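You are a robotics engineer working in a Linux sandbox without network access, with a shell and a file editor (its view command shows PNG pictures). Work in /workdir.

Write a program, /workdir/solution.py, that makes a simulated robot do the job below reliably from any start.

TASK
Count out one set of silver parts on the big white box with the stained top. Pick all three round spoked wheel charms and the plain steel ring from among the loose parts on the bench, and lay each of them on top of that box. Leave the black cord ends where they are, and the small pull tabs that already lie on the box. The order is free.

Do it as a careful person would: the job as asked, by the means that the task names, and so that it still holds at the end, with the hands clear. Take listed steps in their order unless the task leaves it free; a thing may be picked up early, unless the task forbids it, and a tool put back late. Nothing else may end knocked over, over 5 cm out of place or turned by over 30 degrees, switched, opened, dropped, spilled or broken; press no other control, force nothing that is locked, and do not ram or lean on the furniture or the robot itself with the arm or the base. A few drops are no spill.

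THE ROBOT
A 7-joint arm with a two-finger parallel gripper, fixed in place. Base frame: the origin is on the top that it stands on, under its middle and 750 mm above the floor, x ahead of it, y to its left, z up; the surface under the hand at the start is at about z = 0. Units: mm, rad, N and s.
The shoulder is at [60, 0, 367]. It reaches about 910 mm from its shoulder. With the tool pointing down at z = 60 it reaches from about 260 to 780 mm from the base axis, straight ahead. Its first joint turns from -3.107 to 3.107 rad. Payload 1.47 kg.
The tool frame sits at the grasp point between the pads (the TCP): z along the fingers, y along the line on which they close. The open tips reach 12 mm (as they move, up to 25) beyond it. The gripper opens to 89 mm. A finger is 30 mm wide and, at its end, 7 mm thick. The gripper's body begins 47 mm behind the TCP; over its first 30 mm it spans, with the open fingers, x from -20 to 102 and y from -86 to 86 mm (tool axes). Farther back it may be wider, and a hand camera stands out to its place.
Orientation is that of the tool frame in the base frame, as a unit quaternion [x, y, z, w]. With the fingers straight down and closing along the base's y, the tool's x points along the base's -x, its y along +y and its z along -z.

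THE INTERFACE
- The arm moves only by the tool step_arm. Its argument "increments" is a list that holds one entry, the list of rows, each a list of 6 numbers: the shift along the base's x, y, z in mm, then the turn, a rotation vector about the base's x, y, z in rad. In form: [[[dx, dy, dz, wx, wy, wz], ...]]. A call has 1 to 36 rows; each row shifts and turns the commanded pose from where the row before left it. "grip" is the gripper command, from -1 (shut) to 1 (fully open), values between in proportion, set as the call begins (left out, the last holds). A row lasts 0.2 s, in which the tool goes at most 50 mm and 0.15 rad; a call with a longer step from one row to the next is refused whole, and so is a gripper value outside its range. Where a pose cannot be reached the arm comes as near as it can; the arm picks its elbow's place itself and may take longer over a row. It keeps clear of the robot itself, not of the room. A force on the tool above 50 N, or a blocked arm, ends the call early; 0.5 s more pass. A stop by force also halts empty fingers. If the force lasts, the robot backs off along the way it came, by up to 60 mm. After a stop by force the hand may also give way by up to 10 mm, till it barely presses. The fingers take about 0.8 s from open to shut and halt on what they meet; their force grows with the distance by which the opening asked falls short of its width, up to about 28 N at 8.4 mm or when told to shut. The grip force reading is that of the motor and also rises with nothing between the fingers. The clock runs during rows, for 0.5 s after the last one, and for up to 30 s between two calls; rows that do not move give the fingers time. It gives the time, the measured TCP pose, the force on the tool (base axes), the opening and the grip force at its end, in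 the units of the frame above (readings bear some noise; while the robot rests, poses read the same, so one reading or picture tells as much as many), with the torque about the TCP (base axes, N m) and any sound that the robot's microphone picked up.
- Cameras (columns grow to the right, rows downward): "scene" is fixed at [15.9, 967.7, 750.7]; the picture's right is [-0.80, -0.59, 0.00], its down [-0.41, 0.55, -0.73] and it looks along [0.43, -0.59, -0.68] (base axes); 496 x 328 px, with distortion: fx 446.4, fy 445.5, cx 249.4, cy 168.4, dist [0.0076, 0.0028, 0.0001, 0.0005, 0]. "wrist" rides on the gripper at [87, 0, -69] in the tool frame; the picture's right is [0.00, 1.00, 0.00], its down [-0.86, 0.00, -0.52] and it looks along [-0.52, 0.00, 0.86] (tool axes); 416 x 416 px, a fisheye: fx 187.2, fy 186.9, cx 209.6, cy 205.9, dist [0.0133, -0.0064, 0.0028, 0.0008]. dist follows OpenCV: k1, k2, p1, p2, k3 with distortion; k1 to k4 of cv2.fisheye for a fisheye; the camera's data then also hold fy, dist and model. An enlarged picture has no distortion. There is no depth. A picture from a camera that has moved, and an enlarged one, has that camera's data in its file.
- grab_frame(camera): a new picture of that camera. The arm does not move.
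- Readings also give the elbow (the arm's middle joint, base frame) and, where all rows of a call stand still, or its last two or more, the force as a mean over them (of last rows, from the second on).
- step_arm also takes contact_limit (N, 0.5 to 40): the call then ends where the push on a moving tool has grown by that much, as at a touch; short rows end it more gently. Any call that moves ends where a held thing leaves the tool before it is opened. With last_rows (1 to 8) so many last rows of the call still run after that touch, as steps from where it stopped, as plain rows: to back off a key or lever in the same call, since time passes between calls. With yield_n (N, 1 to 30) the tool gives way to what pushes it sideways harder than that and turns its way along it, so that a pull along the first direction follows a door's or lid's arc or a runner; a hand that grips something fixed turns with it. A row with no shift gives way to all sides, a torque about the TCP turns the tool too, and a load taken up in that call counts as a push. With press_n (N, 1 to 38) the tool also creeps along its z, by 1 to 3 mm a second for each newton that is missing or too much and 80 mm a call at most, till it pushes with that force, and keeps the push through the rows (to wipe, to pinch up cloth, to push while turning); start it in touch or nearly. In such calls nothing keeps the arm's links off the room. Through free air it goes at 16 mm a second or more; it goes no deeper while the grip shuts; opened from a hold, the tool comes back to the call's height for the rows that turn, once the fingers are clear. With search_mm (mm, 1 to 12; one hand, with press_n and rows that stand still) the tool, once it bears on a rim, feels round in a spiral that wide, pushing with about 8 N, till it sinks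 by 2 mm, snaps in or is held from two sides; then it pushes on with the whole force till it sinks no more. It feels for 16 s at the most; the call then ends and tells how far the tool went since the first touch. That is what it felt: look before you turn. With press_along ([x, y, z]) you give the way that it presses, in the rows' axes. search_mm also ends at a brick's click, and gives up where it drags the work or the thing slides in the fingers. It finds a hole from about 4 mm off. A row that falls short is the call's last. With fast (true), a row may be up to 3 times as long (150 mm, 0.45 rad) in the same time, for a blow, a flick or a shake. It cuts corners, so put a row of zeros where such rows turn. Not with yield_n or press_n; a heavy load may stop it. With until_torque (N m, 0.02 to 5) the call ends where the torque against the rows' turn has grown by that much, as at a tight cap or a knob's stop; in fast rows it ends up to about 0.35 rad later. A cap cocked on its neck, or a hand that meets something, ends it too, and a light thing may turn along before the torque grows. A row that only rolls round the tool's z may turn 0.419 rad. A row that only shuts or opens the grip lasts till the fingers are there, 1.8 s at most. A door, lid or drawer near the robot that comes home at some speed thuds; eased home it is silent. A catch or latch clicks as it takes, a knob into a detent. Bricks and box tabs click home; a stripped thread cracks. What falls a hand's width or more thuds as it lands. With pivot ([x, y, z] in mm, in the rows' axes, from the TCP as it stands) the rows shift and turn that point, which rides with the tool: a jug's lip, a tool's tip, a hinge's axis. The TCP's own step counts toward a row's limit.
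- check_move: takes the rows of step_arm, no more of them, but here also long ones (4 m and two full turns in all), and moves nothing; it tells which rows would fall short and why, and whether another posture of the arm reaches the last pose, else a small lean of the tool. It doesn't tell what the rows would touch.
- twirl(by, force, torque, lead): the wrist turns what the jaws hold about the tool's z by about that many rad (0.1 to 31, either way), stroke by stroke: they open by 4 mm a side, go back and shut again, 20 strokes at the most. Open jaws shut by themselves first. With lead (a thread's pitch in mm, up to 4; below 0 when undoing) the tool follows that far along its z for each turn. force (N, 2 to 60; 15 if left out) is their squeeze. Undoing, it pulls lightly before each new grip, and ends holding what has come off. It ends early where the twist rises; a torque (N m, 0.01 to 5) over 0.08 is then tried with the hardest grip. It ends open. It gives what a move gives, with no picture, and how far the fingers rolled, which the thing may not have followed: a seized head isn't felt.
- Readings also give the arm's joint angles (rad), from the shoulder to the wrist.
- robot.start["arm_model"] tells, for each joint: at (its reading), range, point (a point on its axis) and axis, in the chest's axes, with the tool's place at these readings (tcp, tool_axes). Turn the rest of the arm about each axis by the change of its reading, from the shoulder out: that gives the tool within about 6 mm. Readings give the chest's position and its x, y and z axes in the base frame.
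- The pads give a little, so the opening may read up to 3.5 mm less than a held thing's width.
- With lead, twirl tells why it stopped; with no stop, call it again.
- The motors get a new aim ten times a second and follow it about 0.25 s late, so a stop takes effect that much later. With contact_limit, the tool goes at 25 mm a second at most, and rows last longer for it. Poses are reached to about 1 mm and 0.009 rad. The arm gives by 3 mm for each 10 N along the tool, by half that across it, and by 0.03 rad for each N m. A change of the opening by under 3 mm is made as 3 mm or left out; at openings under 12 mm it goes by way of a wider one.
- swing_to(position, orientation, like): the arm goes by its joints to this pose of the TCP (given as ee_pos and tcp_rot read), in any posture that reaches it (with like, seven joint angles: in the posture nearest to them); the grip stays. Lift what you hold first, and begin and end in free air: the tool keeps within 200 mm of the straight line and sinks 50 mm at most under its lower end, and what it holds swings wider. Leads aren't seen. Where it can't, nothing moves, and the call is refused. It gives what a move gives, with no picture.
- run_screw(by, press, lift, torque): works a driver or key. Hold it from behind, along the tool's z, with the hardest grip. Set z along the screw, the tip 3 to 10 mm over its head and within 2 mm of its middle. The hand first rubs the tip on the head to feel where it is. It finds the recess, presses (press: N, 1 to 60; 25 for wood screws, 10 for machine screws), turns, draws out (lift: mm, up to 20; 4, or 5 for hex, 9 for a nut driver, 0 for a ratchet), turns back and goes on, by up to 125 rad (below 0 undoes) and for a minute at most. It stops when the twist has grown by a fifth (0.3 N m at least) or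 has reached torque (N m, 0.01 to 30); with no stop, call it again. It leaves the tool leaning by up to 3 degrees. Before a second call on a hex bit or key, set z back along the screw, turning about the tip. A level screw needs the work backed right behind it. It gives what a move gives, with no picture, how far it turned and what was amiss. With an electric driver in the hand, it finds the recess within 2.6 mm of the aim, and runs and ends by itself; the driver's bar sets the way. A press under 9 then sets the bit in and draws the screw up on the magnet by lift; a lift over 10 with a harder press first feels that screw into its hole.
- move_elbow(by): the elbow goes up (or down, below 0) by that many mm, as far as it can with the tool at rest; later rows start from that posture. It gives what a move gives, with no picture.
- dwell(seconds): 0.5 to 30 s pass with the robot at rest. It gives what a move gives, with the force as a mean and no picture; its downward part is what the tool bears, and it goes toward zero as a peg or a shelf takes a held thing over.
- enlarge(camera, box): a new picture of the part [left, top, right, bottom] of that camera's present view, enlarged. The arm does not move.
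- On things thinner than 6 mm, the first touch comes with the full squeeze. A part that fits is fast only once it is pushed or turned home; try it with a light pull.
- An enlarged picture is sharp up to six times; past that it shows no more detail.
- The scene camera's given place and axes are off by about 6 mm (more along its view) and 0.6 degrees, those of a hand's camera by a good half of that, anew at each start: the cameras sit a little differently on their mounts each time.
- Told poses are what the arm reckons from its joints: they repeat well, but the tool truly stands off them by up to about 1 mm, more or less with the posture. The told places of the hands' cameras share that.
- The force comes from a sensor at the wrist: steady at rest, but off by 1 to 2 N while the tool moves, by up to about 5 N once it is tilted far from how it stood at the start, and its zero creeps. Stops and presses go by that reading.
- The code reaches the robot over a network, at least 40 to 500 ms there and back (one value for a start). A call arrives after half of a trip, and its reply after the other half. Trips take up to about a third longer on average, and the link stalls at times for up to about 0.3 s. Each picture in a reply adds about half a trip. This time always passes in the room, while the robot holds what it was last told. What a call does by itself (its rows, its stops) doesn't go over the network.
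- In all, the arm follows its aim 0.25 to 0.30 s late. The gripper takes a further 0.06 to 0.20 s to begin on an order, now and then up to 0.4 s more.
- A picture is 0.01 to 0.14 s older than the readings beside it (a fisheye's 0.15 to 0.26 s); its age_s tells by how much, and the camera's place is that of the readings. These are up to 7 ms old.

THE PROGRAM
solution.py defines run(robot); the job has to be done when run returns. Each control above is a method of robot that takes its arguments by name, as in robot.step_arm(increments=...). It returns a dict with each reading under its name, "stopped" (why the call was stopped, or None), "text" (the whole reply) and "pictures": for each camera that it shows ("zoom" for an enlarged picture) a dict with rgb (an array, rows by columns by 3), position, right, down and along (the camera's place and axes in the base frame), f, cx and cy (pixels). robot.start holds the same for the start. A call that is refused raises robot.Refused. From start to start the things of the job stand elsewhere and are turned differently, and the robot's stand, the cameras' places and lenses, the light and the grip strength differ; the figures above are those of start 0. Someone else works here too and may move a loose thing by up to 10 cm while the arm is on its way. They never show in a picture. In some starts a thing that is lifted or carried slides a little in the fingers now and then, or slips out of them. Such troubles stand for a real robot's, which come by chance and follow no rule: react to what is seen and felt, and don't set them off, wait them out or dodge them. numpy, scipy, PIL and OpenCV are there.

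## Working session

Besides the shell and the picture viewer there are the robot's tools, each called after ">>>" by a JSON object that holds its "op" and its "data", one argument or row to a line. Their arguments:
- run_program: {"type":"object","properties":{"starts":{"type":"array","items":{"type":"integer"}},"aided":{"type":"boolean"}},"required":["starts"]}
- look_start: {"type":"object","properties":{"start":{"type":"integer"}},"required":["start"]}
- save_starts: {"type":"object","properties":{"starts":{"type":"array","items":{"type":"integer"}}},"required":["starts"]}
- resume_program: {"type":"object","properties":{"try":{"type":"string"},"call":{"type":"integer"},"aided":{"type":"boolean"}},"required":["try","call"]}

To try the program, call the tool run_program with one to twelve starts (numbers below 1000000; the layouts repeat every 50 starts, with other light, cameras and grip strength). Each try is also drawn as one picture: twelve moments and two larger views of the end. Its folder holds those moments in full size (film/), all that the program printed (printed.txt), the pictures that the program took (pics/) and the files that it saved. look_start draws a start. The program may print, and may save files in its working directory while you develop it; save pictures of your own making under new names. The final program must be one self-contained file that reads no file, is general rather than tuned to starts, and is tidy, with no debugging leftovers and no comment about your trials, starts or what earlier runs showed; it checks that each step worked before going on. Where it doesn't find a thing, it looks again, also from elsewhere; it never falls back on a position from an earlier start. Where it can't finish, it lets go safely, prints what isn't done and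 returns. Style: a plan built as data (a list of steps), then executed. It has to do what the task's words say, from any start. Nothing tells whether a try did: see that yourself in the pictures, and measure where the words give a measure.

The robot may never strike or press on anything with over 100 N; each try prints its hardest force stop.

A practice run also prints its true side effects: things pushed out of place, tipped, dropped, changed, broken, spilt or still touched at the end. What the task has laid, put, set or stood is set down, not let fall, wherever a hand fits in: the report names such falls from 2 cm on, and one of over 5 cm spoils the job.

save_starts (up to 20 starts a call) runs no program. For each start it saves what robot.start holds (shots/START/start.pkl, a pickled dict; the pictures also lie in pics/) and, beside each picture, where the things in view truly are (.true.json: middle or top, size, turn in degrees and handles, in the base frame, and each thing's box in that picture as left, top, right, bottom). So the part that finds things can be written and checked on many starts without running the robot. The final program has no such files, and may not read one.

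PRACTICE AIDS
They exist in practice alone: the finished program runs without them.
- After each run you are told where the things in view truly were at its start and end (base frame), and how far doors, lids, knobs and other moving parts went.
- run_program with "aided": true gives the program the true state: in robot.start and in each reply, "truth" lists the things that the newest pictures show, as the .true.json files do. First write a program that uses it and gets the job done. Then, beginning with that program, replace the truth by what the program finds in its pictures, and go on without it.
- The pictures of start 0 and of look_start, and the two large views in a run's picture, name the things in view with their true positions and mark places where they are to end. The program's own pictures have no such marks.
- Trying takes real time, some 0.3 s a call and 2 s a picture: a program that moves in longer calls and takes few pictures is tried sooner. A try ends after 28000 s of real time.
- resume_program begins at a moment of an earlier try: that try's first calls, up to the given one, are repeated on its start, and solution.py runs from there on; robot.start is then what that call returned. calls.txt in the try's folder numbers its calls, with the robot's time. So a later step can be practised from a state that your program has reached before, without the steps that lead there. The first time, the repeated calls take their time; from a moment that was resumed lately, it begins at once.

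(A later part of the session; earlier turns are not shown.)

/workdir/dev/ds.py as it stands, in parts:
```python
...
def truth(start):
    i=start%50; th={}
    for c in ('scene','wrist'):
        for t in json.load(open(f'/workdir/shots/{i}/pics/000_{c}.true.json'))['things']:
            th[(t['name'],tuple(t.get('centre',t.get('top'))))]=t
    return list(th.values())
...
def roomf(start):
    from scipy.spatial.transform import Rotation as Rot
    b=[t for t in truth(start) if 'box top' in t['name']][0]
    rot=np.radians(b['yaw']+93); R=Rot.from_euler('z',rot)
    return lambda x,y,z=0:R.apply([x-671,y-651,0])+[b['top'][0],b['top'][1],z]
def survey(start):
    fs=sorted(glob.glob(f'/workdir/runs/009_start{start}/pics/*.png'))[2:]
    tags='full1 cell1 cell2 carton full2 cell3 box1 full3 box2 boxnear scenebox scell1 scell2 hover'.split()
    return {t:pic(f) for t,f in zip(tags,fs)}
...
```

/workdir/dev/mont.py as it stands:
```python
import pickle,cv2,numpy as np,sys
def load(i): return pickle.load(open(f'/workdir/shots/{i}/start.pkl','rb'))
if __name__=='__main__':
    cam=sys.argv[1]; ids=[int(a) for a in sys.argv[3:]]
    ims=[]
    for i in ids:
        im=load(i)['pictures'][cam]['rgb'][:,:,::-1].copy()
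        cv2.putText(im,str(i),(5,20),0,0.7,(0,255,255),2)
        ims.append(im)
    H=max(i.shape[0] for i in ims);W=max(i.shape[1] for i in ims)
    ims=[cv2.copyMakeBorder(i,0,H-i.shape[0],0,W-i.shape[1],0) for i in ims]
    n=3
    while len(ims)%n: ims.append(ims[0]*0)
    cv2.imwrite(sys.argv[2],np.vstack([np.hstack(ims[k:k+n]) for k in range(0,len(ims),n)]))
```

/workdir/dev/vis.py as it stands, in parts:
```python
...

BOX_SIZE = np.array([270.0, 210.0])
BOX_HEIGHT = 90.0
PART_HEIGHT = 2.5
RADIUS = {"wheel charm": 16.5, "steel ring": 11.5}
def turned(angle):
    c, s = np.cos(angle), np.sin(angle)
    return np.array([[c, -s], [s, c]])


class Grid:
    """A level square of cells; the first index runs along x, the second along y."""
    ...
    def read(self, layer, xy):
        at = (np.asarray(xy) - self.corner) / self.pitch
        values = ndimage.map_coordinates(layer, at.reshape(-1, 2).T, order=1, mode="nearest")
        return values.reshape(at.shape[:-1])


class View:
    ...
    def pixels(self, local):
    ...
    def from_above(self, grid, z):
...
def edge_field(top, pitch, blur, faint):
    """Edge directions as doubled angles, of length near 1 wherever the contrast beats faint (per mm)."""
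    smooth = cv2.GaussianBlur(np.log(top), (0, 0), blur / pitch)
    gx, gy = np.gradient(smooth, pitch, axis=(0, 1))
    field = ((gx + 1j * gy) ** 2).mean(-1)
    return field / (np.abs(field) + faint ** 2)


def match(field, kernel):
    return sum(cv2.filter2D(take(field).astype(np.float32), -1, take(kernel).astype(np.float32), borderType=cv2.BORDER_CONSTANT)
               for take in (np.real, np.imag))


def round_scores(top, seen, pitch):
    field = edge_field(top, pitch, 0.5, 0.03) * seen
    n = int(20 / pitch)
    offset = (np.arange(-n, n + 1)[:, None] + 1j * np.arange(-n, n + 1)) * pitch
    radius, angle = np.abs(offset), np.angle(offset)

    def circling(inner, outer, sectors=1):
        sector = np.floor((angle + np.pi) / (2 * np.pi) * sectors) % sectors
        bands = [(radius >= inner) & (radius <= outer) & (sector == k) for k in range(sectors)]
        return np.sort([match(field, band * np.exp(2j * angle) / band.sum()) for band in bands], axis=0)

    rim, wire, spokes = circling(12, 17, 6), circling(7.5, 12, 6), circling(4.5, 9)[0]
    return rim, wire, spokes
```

View /workdir/dev/m1.png

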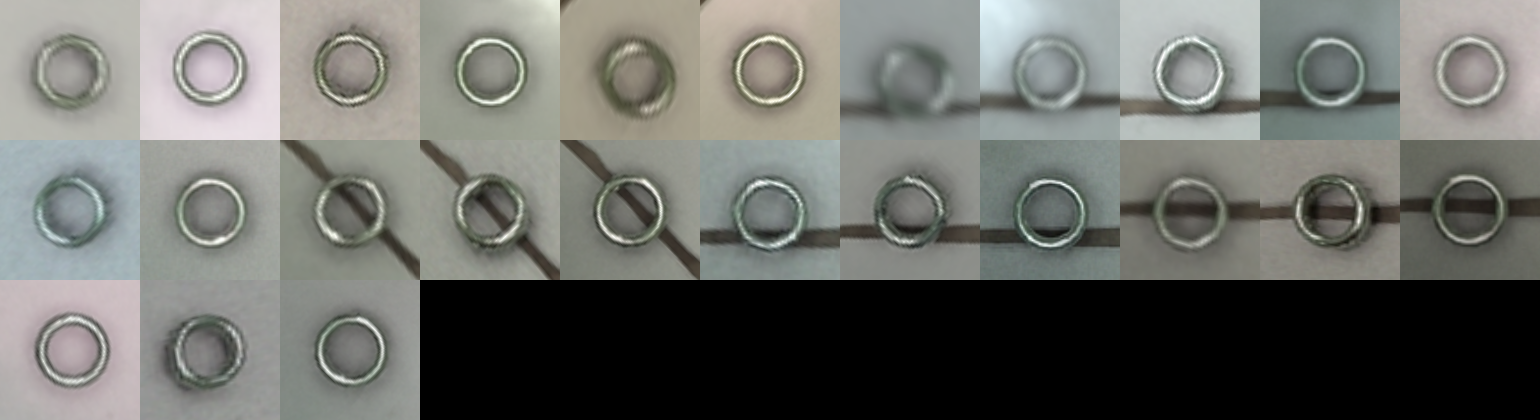

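```bash
cd /workdir/dev; python3 - <<'E'
s=open('vis.py').read()
s=s[:s.index('def round_scores')]+'''def find_parts(view, centre, half, z, pitch=0.5):
    """The charms and rings lying on the level z, as (kind, xy, score): circular edges, and a charm's spokes."""
    grid = Grid(centre, half + 20, pitch)
    top, seen = view.from_above(grid, z + PART_HEIGHT)
    field = edge_field(top, pitch, 0.45, 0.03) * seen
    n = int(18 / pitch)
    offset = (np.arange(-n, n + 1)[:, None] + 1j * np.arange(-n, n + 1)) * pitch
    radius, angle = np.abs(offset), np.angle(offset)

    def circling(inner, outer, sectors):
        sector = np.floor((angle + np.pi) / (2 * np.pi) * sectors) % sectors
        bands = [(radius >= inner) & (radius <= outer) & (sector == k) for k in range(sectors)]
        each = np.sort([match(field, band * np.exp(2j * angle) / band.sum()) for band in bands], axis=0)
        return (each.mean(0) + each[:2].mean(0)) / 2

    scores = {"wheel charm": 0.6 * circling(12, 17.5, 6) - 0.5 * circling(4.5, 9, 1),
              "steel ring": circling(7.5, 12.2, 6)}
    found = []
    for kind, score in scores.items():
        peaks = (score == ndimage.maximum_filter(score, int(12 / pitch))) & (score > THRESH) & seen
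        for i, j in sorted(np.argwhere(peaks), key=lambda at: -score[tuple(at)]):
            weight = np.maximum(score - 0.8 * score[i, j], 0) * (np.linalg.norm(grid.xy - grid.xy[i, j], axis=-1) < 4)
            xy = np.tensordot(weight, grid.xy, 2) / weight.sum()
            if np.abs(xy - centre[:2]).max() <= half and all(np.linalg.norm(xy - f[1]) > 15 for f in found):
                found.append((kind, xy, float(score[i, j])))
    return found


def box_outline(box, inset=0.0, count=24):
    """Points along the edges of the box's top and their outward normals, one row for each edge."""
    along = np.linspace(-0.92, 0.92, count)
    normals = np.array([[1, 0], [0, 1], [-1, 0], [0, -1]], float)
    points = (normals[:, None] + along[:, None] * normals[:, None, ::-1]) * (BOX_SIZE / 2 - inset)
    return box[:2] + points @ turned(box[2]).T, normals @ turned(box[2]).T


def box_candidates(view, centre, half):
    """Poses (x, y, turn) at which a straight-edged, pale rectangle of the box's size has a brown middle."""
    grid = Grid(centre, half, 5.0)
    top, seen = view.from_above(grid, BOX_HEIGHT)
    shade = top.mean(-1)
    white = np.median(top[seen & (shade >= np.percentile(shade[seen], 60))], axis=0)
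    top = top / white
    shade = top.mean(-1)
    brown = ((top[..., 0] - top[..., 2]) / shade).clip(-0.3, 0.3)
    plain = (seen & (shade > 0.3) & (np.abs(brown) < 0.45)).astype(np.float32)
    field = edge_field(top, grid.pitch, 4.0, 0.006) * seen
    offset = Grid((0, 0), 180, grid.pitch).xy
    found = []
    for turn in np.radians(np.arange(0, 180, 3)):
        local = np.abs(offset @ turned(turn)) - BOX_SIZE / 2
        out = local.max(-1)
        edge = (np.abs(out) < 5) * np.where(local[..., 0] > local[..., 1], 1, -1) * np.exp(2j * turn)
        middle, margin, inside = out < -55, (out < -8) & (out > -30), out < -8

        def mean(layer, mask):
            return cv2.filter2D(layer.astype(np.float32), -1, (mask / mask.sum()).astype(np.float32), borderType=cv2.BORDER_CONSTANT)

        stain = ((mean(brown, middle) - mean(brown, margin)) / 0.06).clip(0, 1)
        score = match(field, edge / np.abs(edge).sum()).clip(0) * stain * mean(plain, inside) ** 4
        at = np.unravel_index(score.argmax(), score.shape)
        found.append((float(score[at]), np.array([*grid.xy[at], turn])))
    return max(found, key=lambda f: f[0])


def fit_box(view, guess, slack):
    """The guess moved onto the top's edges in this view, and the share of each edge that shows."""
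    grid = Grid(guess[:2], 200 + slack, 1.0)
    top, seen = view.from_above(grid, BOX_HEIGHT)
    box = np.array(guess, float)
    for blur in (slack / 3, 1.2):
        field = edge_field(top, grid.pitch, 1.2, 0.02) * seen
        layers = [ndimage.gaussian_filter(take(field), blur) for take in (np.real, np.imag)]

        def support(pose):
            points, normals = box_outline(pose / [1, 1, 150], count=60)
            across = (normals[:, :1] + 1j * normals[:, 1:]) ** 2
            return (grid.read(layers[0], points) * across.real + grid.read(layers[1], points) * across.imag).mean(1)

        start = box * [1, 1, 150]
        best = optimize.minimize(lambda pose: -support(pose).mean(), start, method="Nelder-Mead",
                                 options={"initial_simplex": start + np.vstack([np.zeros(3), 2 * blur * np.eye(3)]), "xatol": 0.1})
        box = best.x / [1, 1, 150]
    return box, support(best.x)
THRESH=0.25
'''
open('vis.py','w').write(s)
E
cat > t1.py <<'E'
from vis import *; from ds import *
import time
res={}
for s in STARTS:
    S=survey(s); room=roomf(s); T=[t for t in truth(s) if t['name'] in RADIUS]
    ring=[t for t in T if 'ring' in t['name']][0]
    for tag,c,h in [('cell1',room(370,310),130),('cell2',room(370,550),130),('cell3',room(370,550),130),('hover',ring['centre'],90),('scell1',room(370,310),130),('scell2',room(370,550),130)]:
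        for k,xy,sc in find_parts(View(S[tag]),np.array(c),h,0):
            ok=any(t['name']==k and np.linalg.norm(xy-t['centre'][:2])<17 for t in T)
            res.setdefault((k,ok,tag[:-1]),[]).append(round(sc,2))
for k in sorted(res): print(k,sorted(res[k]))
from mont import load
def err(b,s):
    t=[t for t in truth(s) if 'box top' in t['name']][0]
    return np.round([*(b[:2]-t['top'][:2]),(np.degrees(b[2])-t['yaw']+90)%180-90],1)
for s in range(20):
    v=View(load(s)['pictures']['scene']); t0=time.time()
    sc,b=box_candidates(v,(400,200),800); b2,sup=fit_box(v,b,10)
    print(s,'%.2f'%sc,err(b,s),err(b2,s),np.round(sup,2),'%.1fs'%(time.time()-t0))
for s in STARTS:
    S=survey(s)
    for tag in ('full3','box2'):
        v=View(S[tag],True); sc,b=box_candidates(v,(650,450),400); b2,sup=fit_box(v,b,10)
        print(s,tag,'%.2f'%sc,err(b,s),err(b2,s),np.round(sup,2))
E
python3 t1.py
```

```text
('steel ring', False, 'cell') [0.27, 0.27, 0.27, 0.28, 0.28, 0.29, 0.29, 0.3, 0.31, 0.31, 0.31, 0.32, 0.32, 0.33, 0.34, 0.35, 0.36, 0.36, 0.36, 0.37, 0.37, 0.46]
('steel ring', False, 'hove') [0.28, 0.38, 0.41, 0.47, 0.53]
('steel ring', False, 'scell') [0.28, 0.29, 0.33, 0.34, 0.34, 0.4, 0.4, 0.42, 0.44, 0.44, 0.48]
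('steel ring', True, 'cell') [0.4, 0.44, 0.55, 0.59, 0.62, 0.63, 0.67, 0.7, 0.77, 0.8, 0.84, 0.85]
('steel ring', True, 'hove') [0.67, 0.73, 0.76, 0.78, 0.8, 0.83, 0.84]
('steel ring', True, 'scell') [0.59, 0.59, 0.62, 0.62, 0.64, 0.66, 0.71, 0.71, 0.74]
('wheel charm', True, 'cell') [0.44, 0.46, 0.5, 0.56, 0.6, 0.6, 0.61, 0.63, 0.67, 0.7, 0.7, 0.7, 0.71, 0.71, 0.73, 0.74, 0.74, 0.75, 0.75, 0.76, 0.76, 0.77, 0.78, 0.79, 0.79, 0.79, 0.8, 0.8, 0.81, 0.82, 0.85, 0.86, 0.87, 0.87, 0.87, 0.87, 0.87, 0.88, 0.88]
('wheel charm', True, 'hove') [0.58, 0.67, 0.71, 0.82, 0.87]
('wheel charm', True, 'scell') [0.57, 0.59, 0.6, 0.61, 0.62, 0.63, 0.63, 0.64, 0.64, 0.65, 0.66, 0.66, 0.67, 0.68, 0.68, 0.69, 0.69, 0.7, 0.72, 0.73, 0.73, 0.79, 0.79, 0.79, 0.79, 0.8]
0 0.64 [ 19. -16.   0.] [ 21.5 -19.6   0.1] [0.01 0.05 0.98 0.95] 1.4s
1 0.61 [  9. -27.   0.] [ 14.6 -28.8   0.2] [-0.    0.04  0.96  0.94] 1.5s
2 0.61 [  2. -25.   0.] [  4.3 -29.9  -0.1] [-0.    0.11  0.97  0.94] 1.4s
3 0.61 [  9. -16.   0.] [ 11.  -17.5  -0.3] [0.   0.06 0.97 0.92] 1.6s
4 0.61 [ 19. -21.   0.] [ 22.2 -23.3   0.3] [0.01 0.12 0.98 0.96] 1.4s
5 0.61 [ 17. -25.   0.] [ 15.8 -27.3  -0.2] [0.03 0.09 0.97 0.94] 1.6s
6 0.67 [-26.  -6.   0.] [-23.8  -1.6  -0.8] [0.92 0.29 0.13 0.93] 1.5s
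7 0.64 [  4. -11.   0.] [  6.1 -16.   -0.1] [0.01 0.05 0.98 0.97] 1.3s
8 0.60 [-23. -35.   0.] [-19.8 -40.    0.3] [-0.    0.1   0.97  0.97] 1.5s
9 0.64 [14. 14.  0.] [17.8 17.8 -0. ] [0.94 0.05 0.02 0.96] 1.6s
10 0.63 [  4. -11.   0.] [  8.5 -16.    0.6] [0.01 0.1  0.98 0.92] 1.5s
11 0.60 [ 14. -17.   0.] [ 20.6 -21.6  -0.1] [0.   0.1  0.96 0.93] 1.4s
12 0.65 [ -3. -15.   0.] [ -3.7 -17.3   0. ] [0.   0.06 0.96 0.95] 1.5s
13 0.64 [ -8. -10.   0.] [ -7.7 -12.2  -0.1] [0.01 0.05 0.98 0.96] 1.3s
14 0.61 [ -8. -20.   0.] [ -7.8 -27.8   0.1] [-0.01  0.1   0.97  0.96] 1.5s
15 0.67 [7. 5. 0.] [13.5  5.   0. ] [0.94 0.16 0.13 0.93] 1.4s
16 0.60 [ 27. -25.   0.] [ 24.  -28.5  -0.1] [0.01 0.09 0.96 0.95] 1.6s
17 0.63 [ 19. -21.   0.] [ 20.7 -22.8   0.7] [0.01 0.05 0.96 0.95] 1.5s
18 0.63 [ 19. -16.   0.] [ 22.7 -19.5   0.9] [0.01 0.06 0.97 0.93] 1.4s
19 0.67 [ -6. -11.   0.] [ -4.7 -12.8  -0.1] [0.02 0.19 0.97 0.95] 1.5s
1 full3 0.62 [  9. -12.   0.] [ 11.8 -18.5  -0.1] [0.02 0.06 0.8  0.96]
1 box2 0.63 [  4. -12.   0.] [  8.8 -17.6   0.3] [0.03 0.1  0.79 0.94]
2 full3 0.41 [ 27.  35. -90.] [ 25.9  38.  -89.9] [ 0.02 -0.09  0.96  0.73]
2 box2 0.40 [ 27.  35. -90.] [ 25.3  38.1 -89.8] [ 0.02 -0.13  0.95  0.75]
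7 full3 0.52 [-16. -46. -90.] [-18.3 -48.6  89.8] [0.55 0.81 0.77 0.02]
7 box2 0.53 [-16. -46.  87.] [-19.2 -46.5 -89.8] [0.62 0.83 0.75 0.03]
9 full3 0.63 [-1. -6.  0.] [ 1.9 -7.6  0.3] [0.03 0.2  0.8  0.95]
9 box2 0.64 [-1. -6.  0.] [ 2.1 -8.1  0.2] [0.04 0.17 0.79 0.95]
13 full3 0.42 [ 27.  40. -90.] [25.8 41.3 89.7] [ 0.01 -0.11  0.95  0.72]
13 box2 0.40 [ 27.  40. -90.] [24.  42.4 89.9] [ 0.01 -0.12  0.95  0.74]
19 full3 0.56 [ 9. -6.  0.] [ 13.1 -12.3   0.2] [0.   0.11 0.86 0.96]
19 box2 0.56 [  9. -11.   0.] [ 13.2 -13.1   0.3] [0.01 0.09 0.85 0.93]
53 full3 0.57 [ 14. -16.   0.] [ 15.1 -16.9  -0.1] [0.02 0.13 0.83 0.97]
53 box2 0.60 [  9. -11.   0.] [ 13.5 -16.9   0.1] [0.01 0.14 0.83 0.96]
55 full3 0.41 [ 22.  40. -90.] [ 19.9  41.2 -89.8] [ 0.03 -0.14  0.95  0.71]
55 box2 0.39 [ 17.  40. -90.] [ 18.2  39.7 -89.7] [ 0.02 -0.15  0.95  0.74]
```

```bash
cd /workdir/dev; cat > t3.py <<'E'
from vis import *; from ds import *
ims=[]
for s,tag,z in [(7,'full3',90),(7,'box2',90),(7,'full1',0),(7,'full2',0)]:
    S=survey(s); v=View(S[tag]); g=Grid((620,520),330,1.0); top,seen=v.from_above(g,z)
    o=np.clip(top[...,::-1],0,255).astype(np.uint8).copy()
    for x in range(300,951,50):
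        p=int(x-g.corner[0]); cv2.line(o,(0,p),(12,p),(0,0,255)); cv2.putText(o,str(x),(14,p+4),0,0.35,(0,0,255))
    for y in range(200,851,50):
        p=int(y-g.corner[1]); cv2.line(o,(p,0),(p,12),(0,0,255)); cv2.putText(o,str(y),(p-10,24),0,0.35,(0,0,255))
    pts,_=box_outline(np.array([671,651,np.radians(-93)]))
    for p in pts.reshape(-1,2)-g.corner: cv2.circle(o,(int(p[1]),int(p[0])),1,(255,0,255))
    cv2.rectangle(o,(int(227-g.corner[1]),int(500-g.corner[0])),(int(507-g.corner[1]),int(854-g.corner[0])),(0,255,255))
    ims.append(o)
cv2.imwrite('m1.png',np.hstack(ims[1:]))
import vis
for sz in [(290,230),(300,230),(300,240),(296,236),(304,244),(310,240)]:
    vis.BOX_SIZE=np.array(sz,float); r=[]
    for s in STARTS:
        b=[t for t in truth(s) if 'box top' in t['name']][0]
        r.append(fit_box(View(survey(s)['box2'],True),np.array([*b['top'][:2],np.radians(b['yaw'])]),10)[1])
    print(sz,np.round(np.mean(r,0),2))
E
python3 t3.py
```

```text
(290, 230) [0.29 0.72 0.61 0.3 ]
(300, 230) [0.3  0.71 0.6  0.29]
(300, 240) [0.29 0.79 0.6  0.55]
(296, 236) [0.36 0.81 0.61 0.43]
(304, 244) [0.32 0.79 0.68 0.49]
(310, 240) [0.39 0.78 0.59 0.54]
```

View /workdir/dev/m1.png

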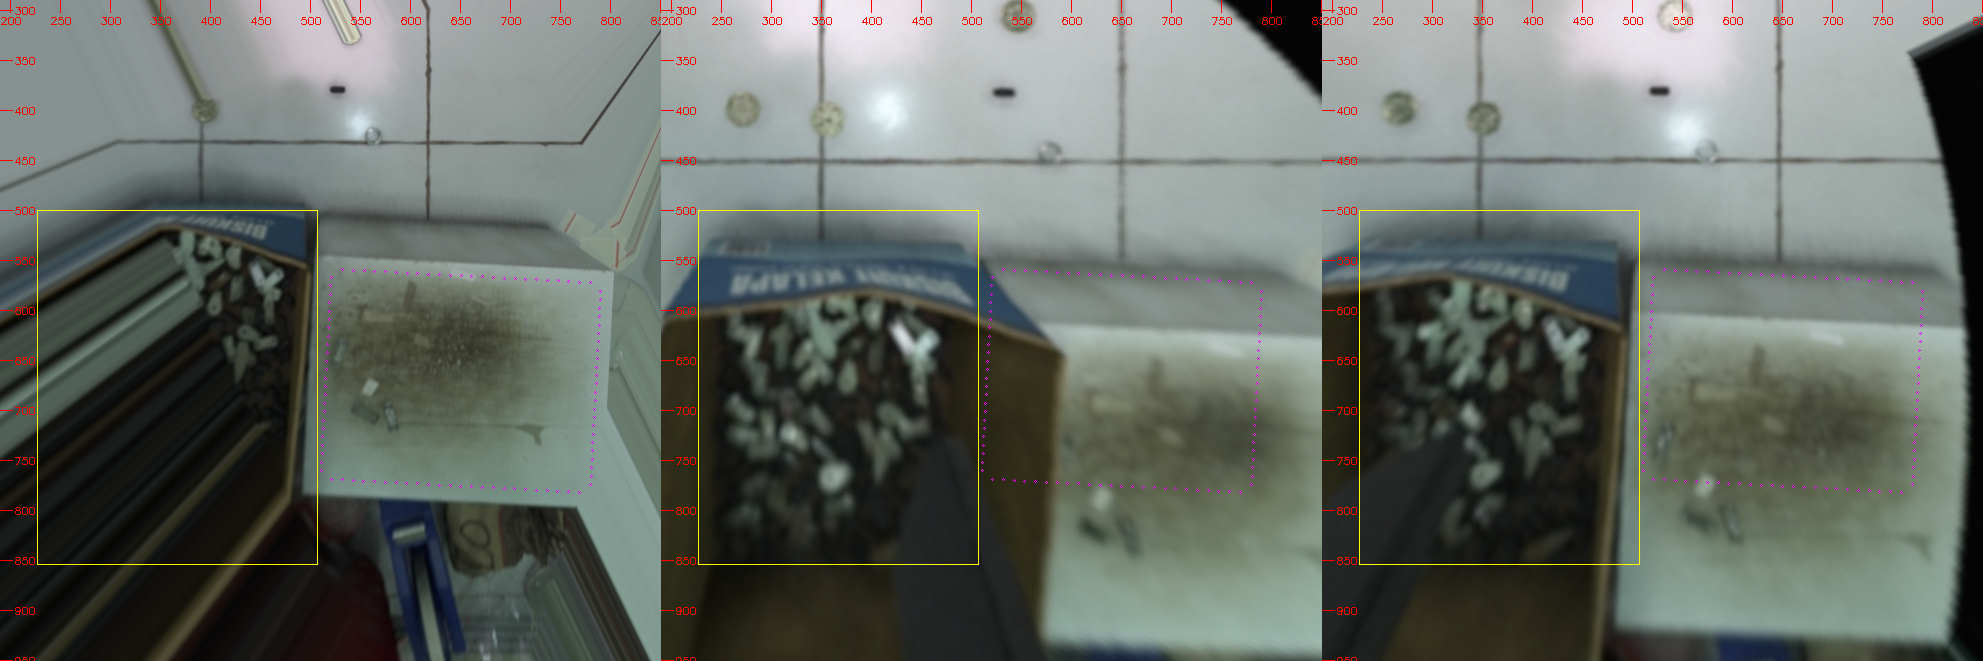

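```bash
cd /workdir/dev; sed -i 's/BOX_SIZE = np.array(\[270.0, 210.0\])/BOX_SIZE = np.array([300.0, 240.0])/; s/middle, margin, inside = out < -55, (out < -8) \& (out > -30), out < -8/middle, margin, inside = out < -65, (out < -8) \& (out > -35), out < -8/' vis.py
cat > t4.py <<'E'
from vis import *; from ds import *
from mont import load
def err(b,s):
    t=[t for t in truth(s) if 'box top' in t['name']][0]
    return np.round([*(b[:2]-t['top'][:2]),(np.degrees(b[2])-t['yaw']+90)%180-90],1)
import vis
for s in range(20):
    p=load(s)['pictures']['scene']; v=View(p)
    sc,b=box_candidates(v,(400,200),800); b2,sup=fit_box(v,b,10)
    # blank the box and see the runner-up
    t=[t for t in truth(s) if 'box top' in t['name']][0]
    pts,_=box_outline(np.array([*t['top'][:2],np.radians(t['yaw'])]),40)
    uv=v.pixels((np.c_[pts.reshape(-1,2),np.full(96,90)]-v.place)@v.axes)
    p['rgb']=p['rgb'].copy(); cv2.fillConvexPoly(p['rgb'],cv2.convexHull(uv.astype(np.int32)),(0,0,0))
    print(s,'%.2f'%sc,err(b,s),err(b2,s),np.round(sup,2),'next %.2f'%box_candidates(v,(400,200),800)[0])
for s in STARTS:
    S=survey(s)
    for tag in ('full1','full2','full3','box2'):
        v=View(S[tag],True); sc,b=box_candidates(v,(650,450),400); b2,sup=fit_box(v,b,10)
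        print(s,tag,'%.2f'%sc,err(b2,s),np.round(sup,2),end='  ' if tag in('full1','full3') else '\n')
E
python3 t4.py
cat > t5.py <<'E'
from vis import *; from ds import *
rows=[]
for s in STARTS:
    S=survey(s); room=roomf(s); col=[]
    v=View(S['full2' if s%2 else 'full1'],True); g=Grid(room(450,450),360,4.0); top,seen=v.from_above(g,0)
    shade=top.mean(-1); white=np.median(top[seen&(shade>=np.percentile(shade[seen],40))],axis=0)
    n=top/white; L=n.mean(-1); ch=np.linalg.norm(n/L[...,None]-1,axis=-1)
    rows.append(np.vstack([(np.clip(top[...,::-1],0,255)*seen[...,None]).astype(np.uint8),cv2.applyColorMap(np.clip(L*200,0,255).astype(np.uint8),cv2.COLORMAP_JET),cv2.applyColorMap(np.clip(ch*800,0,255).astype(np.uint8),cv2.COLORMAP_JET)]))
cv2.imwrite('m1.png',np.hstack(rows))
E
python3 t5.py
```

```text
0 0.79 [ 9. -6.  0.] [ 7.6 -3.2  0. ] [0.71 0.85 0.98 0.86] next 0.27
1 0.90 [ -1. -12.   0.] [  0.5 -11.4   0.1] [0.86 0.86 0.88 0.94] next 0.19
2 0.60 [ 7. -5.  0.] [ 6.7 -6.8 -0.4] [0.28 0.44 0.89 0.83] next 0.24
3 0.87 [-6. -1.  0.] [-3.4 -0.4 -0.3] [0.92 0.85 0.94 0.92] next 0.32
4 0.77 [ 9. -6.  0.] [ 7.  -4.5  0.2] [0.32 0.81 0.79 0.91] next 0.31
5 0.92 [12. -5.  0.] [13.1 -6.   0.3] [0.81 0.79 0.86 0.87] next 0.39
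6 0.58 [-31. -16.   0.] [-38.7  -3.5   0.3] [0.2  0.01 0.86 0.91] next 0.39
7 0.63 [-6. -1.  0.] [-6.7 -0.6  0.2] [0.56 0.5  0.98 0.84] next 0.27
8 0.92 [-18. -15.   0.] [-13.8 -12.6   0.1] [0.94 0.79 0.1  0.96] next 0.15
9 0.88 [4. 4. 0.] [ 3.1  4.5 -0.4] [0.95 0.84 0.97 0.93] next 0.23
10 0.76 [-1. -1.  0.] [-2.2 -0.4  0.5] [0.73 0.8  0.98 0.71] next 0.32
11 0.52 [ 4. -7.  0.] [ 6.9 -4.  -0.2] [0.33 0.45 0.89 0.82] next 0.30
12 0.95 [-3.  5.  0.] [-0.9  1.7 -0.1] [0.94 0.62 0.96 0.75] next 0.26
13 0.89 [-3.  5.  0.] [-5.1  6.3 -0.4] [0.96 0.75 0.98 0.82] next 0.16
14 0.80 [-3. -5.  0.] [-5.3 -4.8 -0.3] [0.24 0.76 0.82 0.93] next 0.18
15 0.85 [-3.  5.  0.] [-3.3  4.9 -0.5] [0.67 0.4  0.77 0.69] next 0.19
16 0.90 [22. -5.  0.] [21.7 -6.4  0.2] [0.81 0.52 0.83 0.64] next 0.25
17 0.84 [ 9. -6.  0.] [ 8.1 -7.7  0.7] [0.93 0.82 0.95 0.9 ] next 0.18
18 0.88 [ 9. -1.  0.] [ 9.2 -3.   0.8] [0.94 0.8  0.95 0.92] next 0.32
19 0.75 [-16.  -1.   0.] [-17.5   0.3  -0.1] [0.63 0.06 0.78 0.92] next 0.20
1 full1 0.15 [-270.7 -375.1    3.4] [-0.14 -0.02  0.65  0.33]  1 full2 0.18 [-24.4 -40.2  83.4] [0.3  0.62 0.18 0.  ]
1 full3 0.67 [ 0.4 -4.4 -0.1] [0.75 0.62 0.69 0.86]  1 box2 0.66 [-4.5 -4.7  0.2] [0.73 0.48 0.54 0.93]
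2 full1 0.14 [-345.3   33.3    2.9] [ 0.71 -0.04 -0.03  0.44]  2 full2 0.20 [-38.6 -10.6  85.7] [0.31 0.64 0.35 0.  ]
2 full3 0.48 [49.6 40.7  0.1] [ 0.35  0.62 -0.01  0.74]  2 box2 0.48 [49.1 40.6  0.3] [ 0.43  0.6  -0.01  0.73]
7 full1 0.14 [-295.8 -186.7   88.6] [0.39 0.21 0.   0.27]  7 full2 0.31 [-27.6 -30.3 -89.7] [0.19 0.71 0.57 0.  ]
7 full3 0.34 [-30.  -36.1 -87. ] [0.13 0.67 0.65 0.  ]  7 box2 0.35 [-32.4 -30.5  89.8] [0.11 0.75 0.7  0.  ]
9 full1 0.14 [-278.8 -231.3    5.7] [ 0.61 -0.04 -0.09  0.45]  9 full2 0.18 [-34.6 -38.7  81.7] [0.22 0.57 0.14 0.  ]
9 full3 0.62 [-9.1  0.1 -0.1] [0.69 0.31 0.25 0.83]  9 box2 0.59 [-12.7   0.1   0.1] [0.75 0.29 0.16 0.94]
13 full1 0.17 [-353.5   36.3    5.1] [ 0.68 -0.02 -0.05  0.46]  13 full2 0.19 [-77.1  40.1 -88.9] [ 0.79  0.61  0.1  -0.  ]
13 full3 0.52 [49.  41.1 -0.4] [ 0.36  0.63 -0.    0.75]  13 box2 0.51 [48.  43.   0.3] [ 0.44  0.61 -0.01  0.73]
19 full1 0.15 [-274.7 -221.9    2.9] [ 0.68 -0.05 -0.08  0.46]  19 full2 0.20 [-90.1 -21.7 -88.7] [ 0.03 -0.    0.77  0.61]
19 full3 0.73 [-2.8 11.4  0.5] [0.77 0.63 0.06 0.81]  19 box2 0.73 [-2.6  2.9  0.5] [0.01 0.53 0.73 0.78]
53 full1 0.13 [-269.4 -380.5    6.1] [-0.13 -0.03  0.55  0.33]  53 full2 0.20 [-23.5 -31.2  86. ] [0.35 0.65 0.36 0.  ]
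53 full3 0.76 [-0.9  5.6  0.1] [0.75 0.69 0.1  0.87]  53 box2 0.75 [-1.8  5.1  0.1] [0.8  0.68 0.1  0.9 ]
55 full1 0.13 [-351.9   35.     5.6] [ 0.61 -0.03 -0.05  0.43]  55 full2 0.20 [-42.3  -8.   85.6] [0.28 0.64 0.32 0.  ]
55 full3 0.50 [44.1 41.5  0.2] [0.38 0.66 0.   0.72]  55 box2 0.49 [43.2 40.9  0.7] [0.41 0.57 0.   0.7 ]
```

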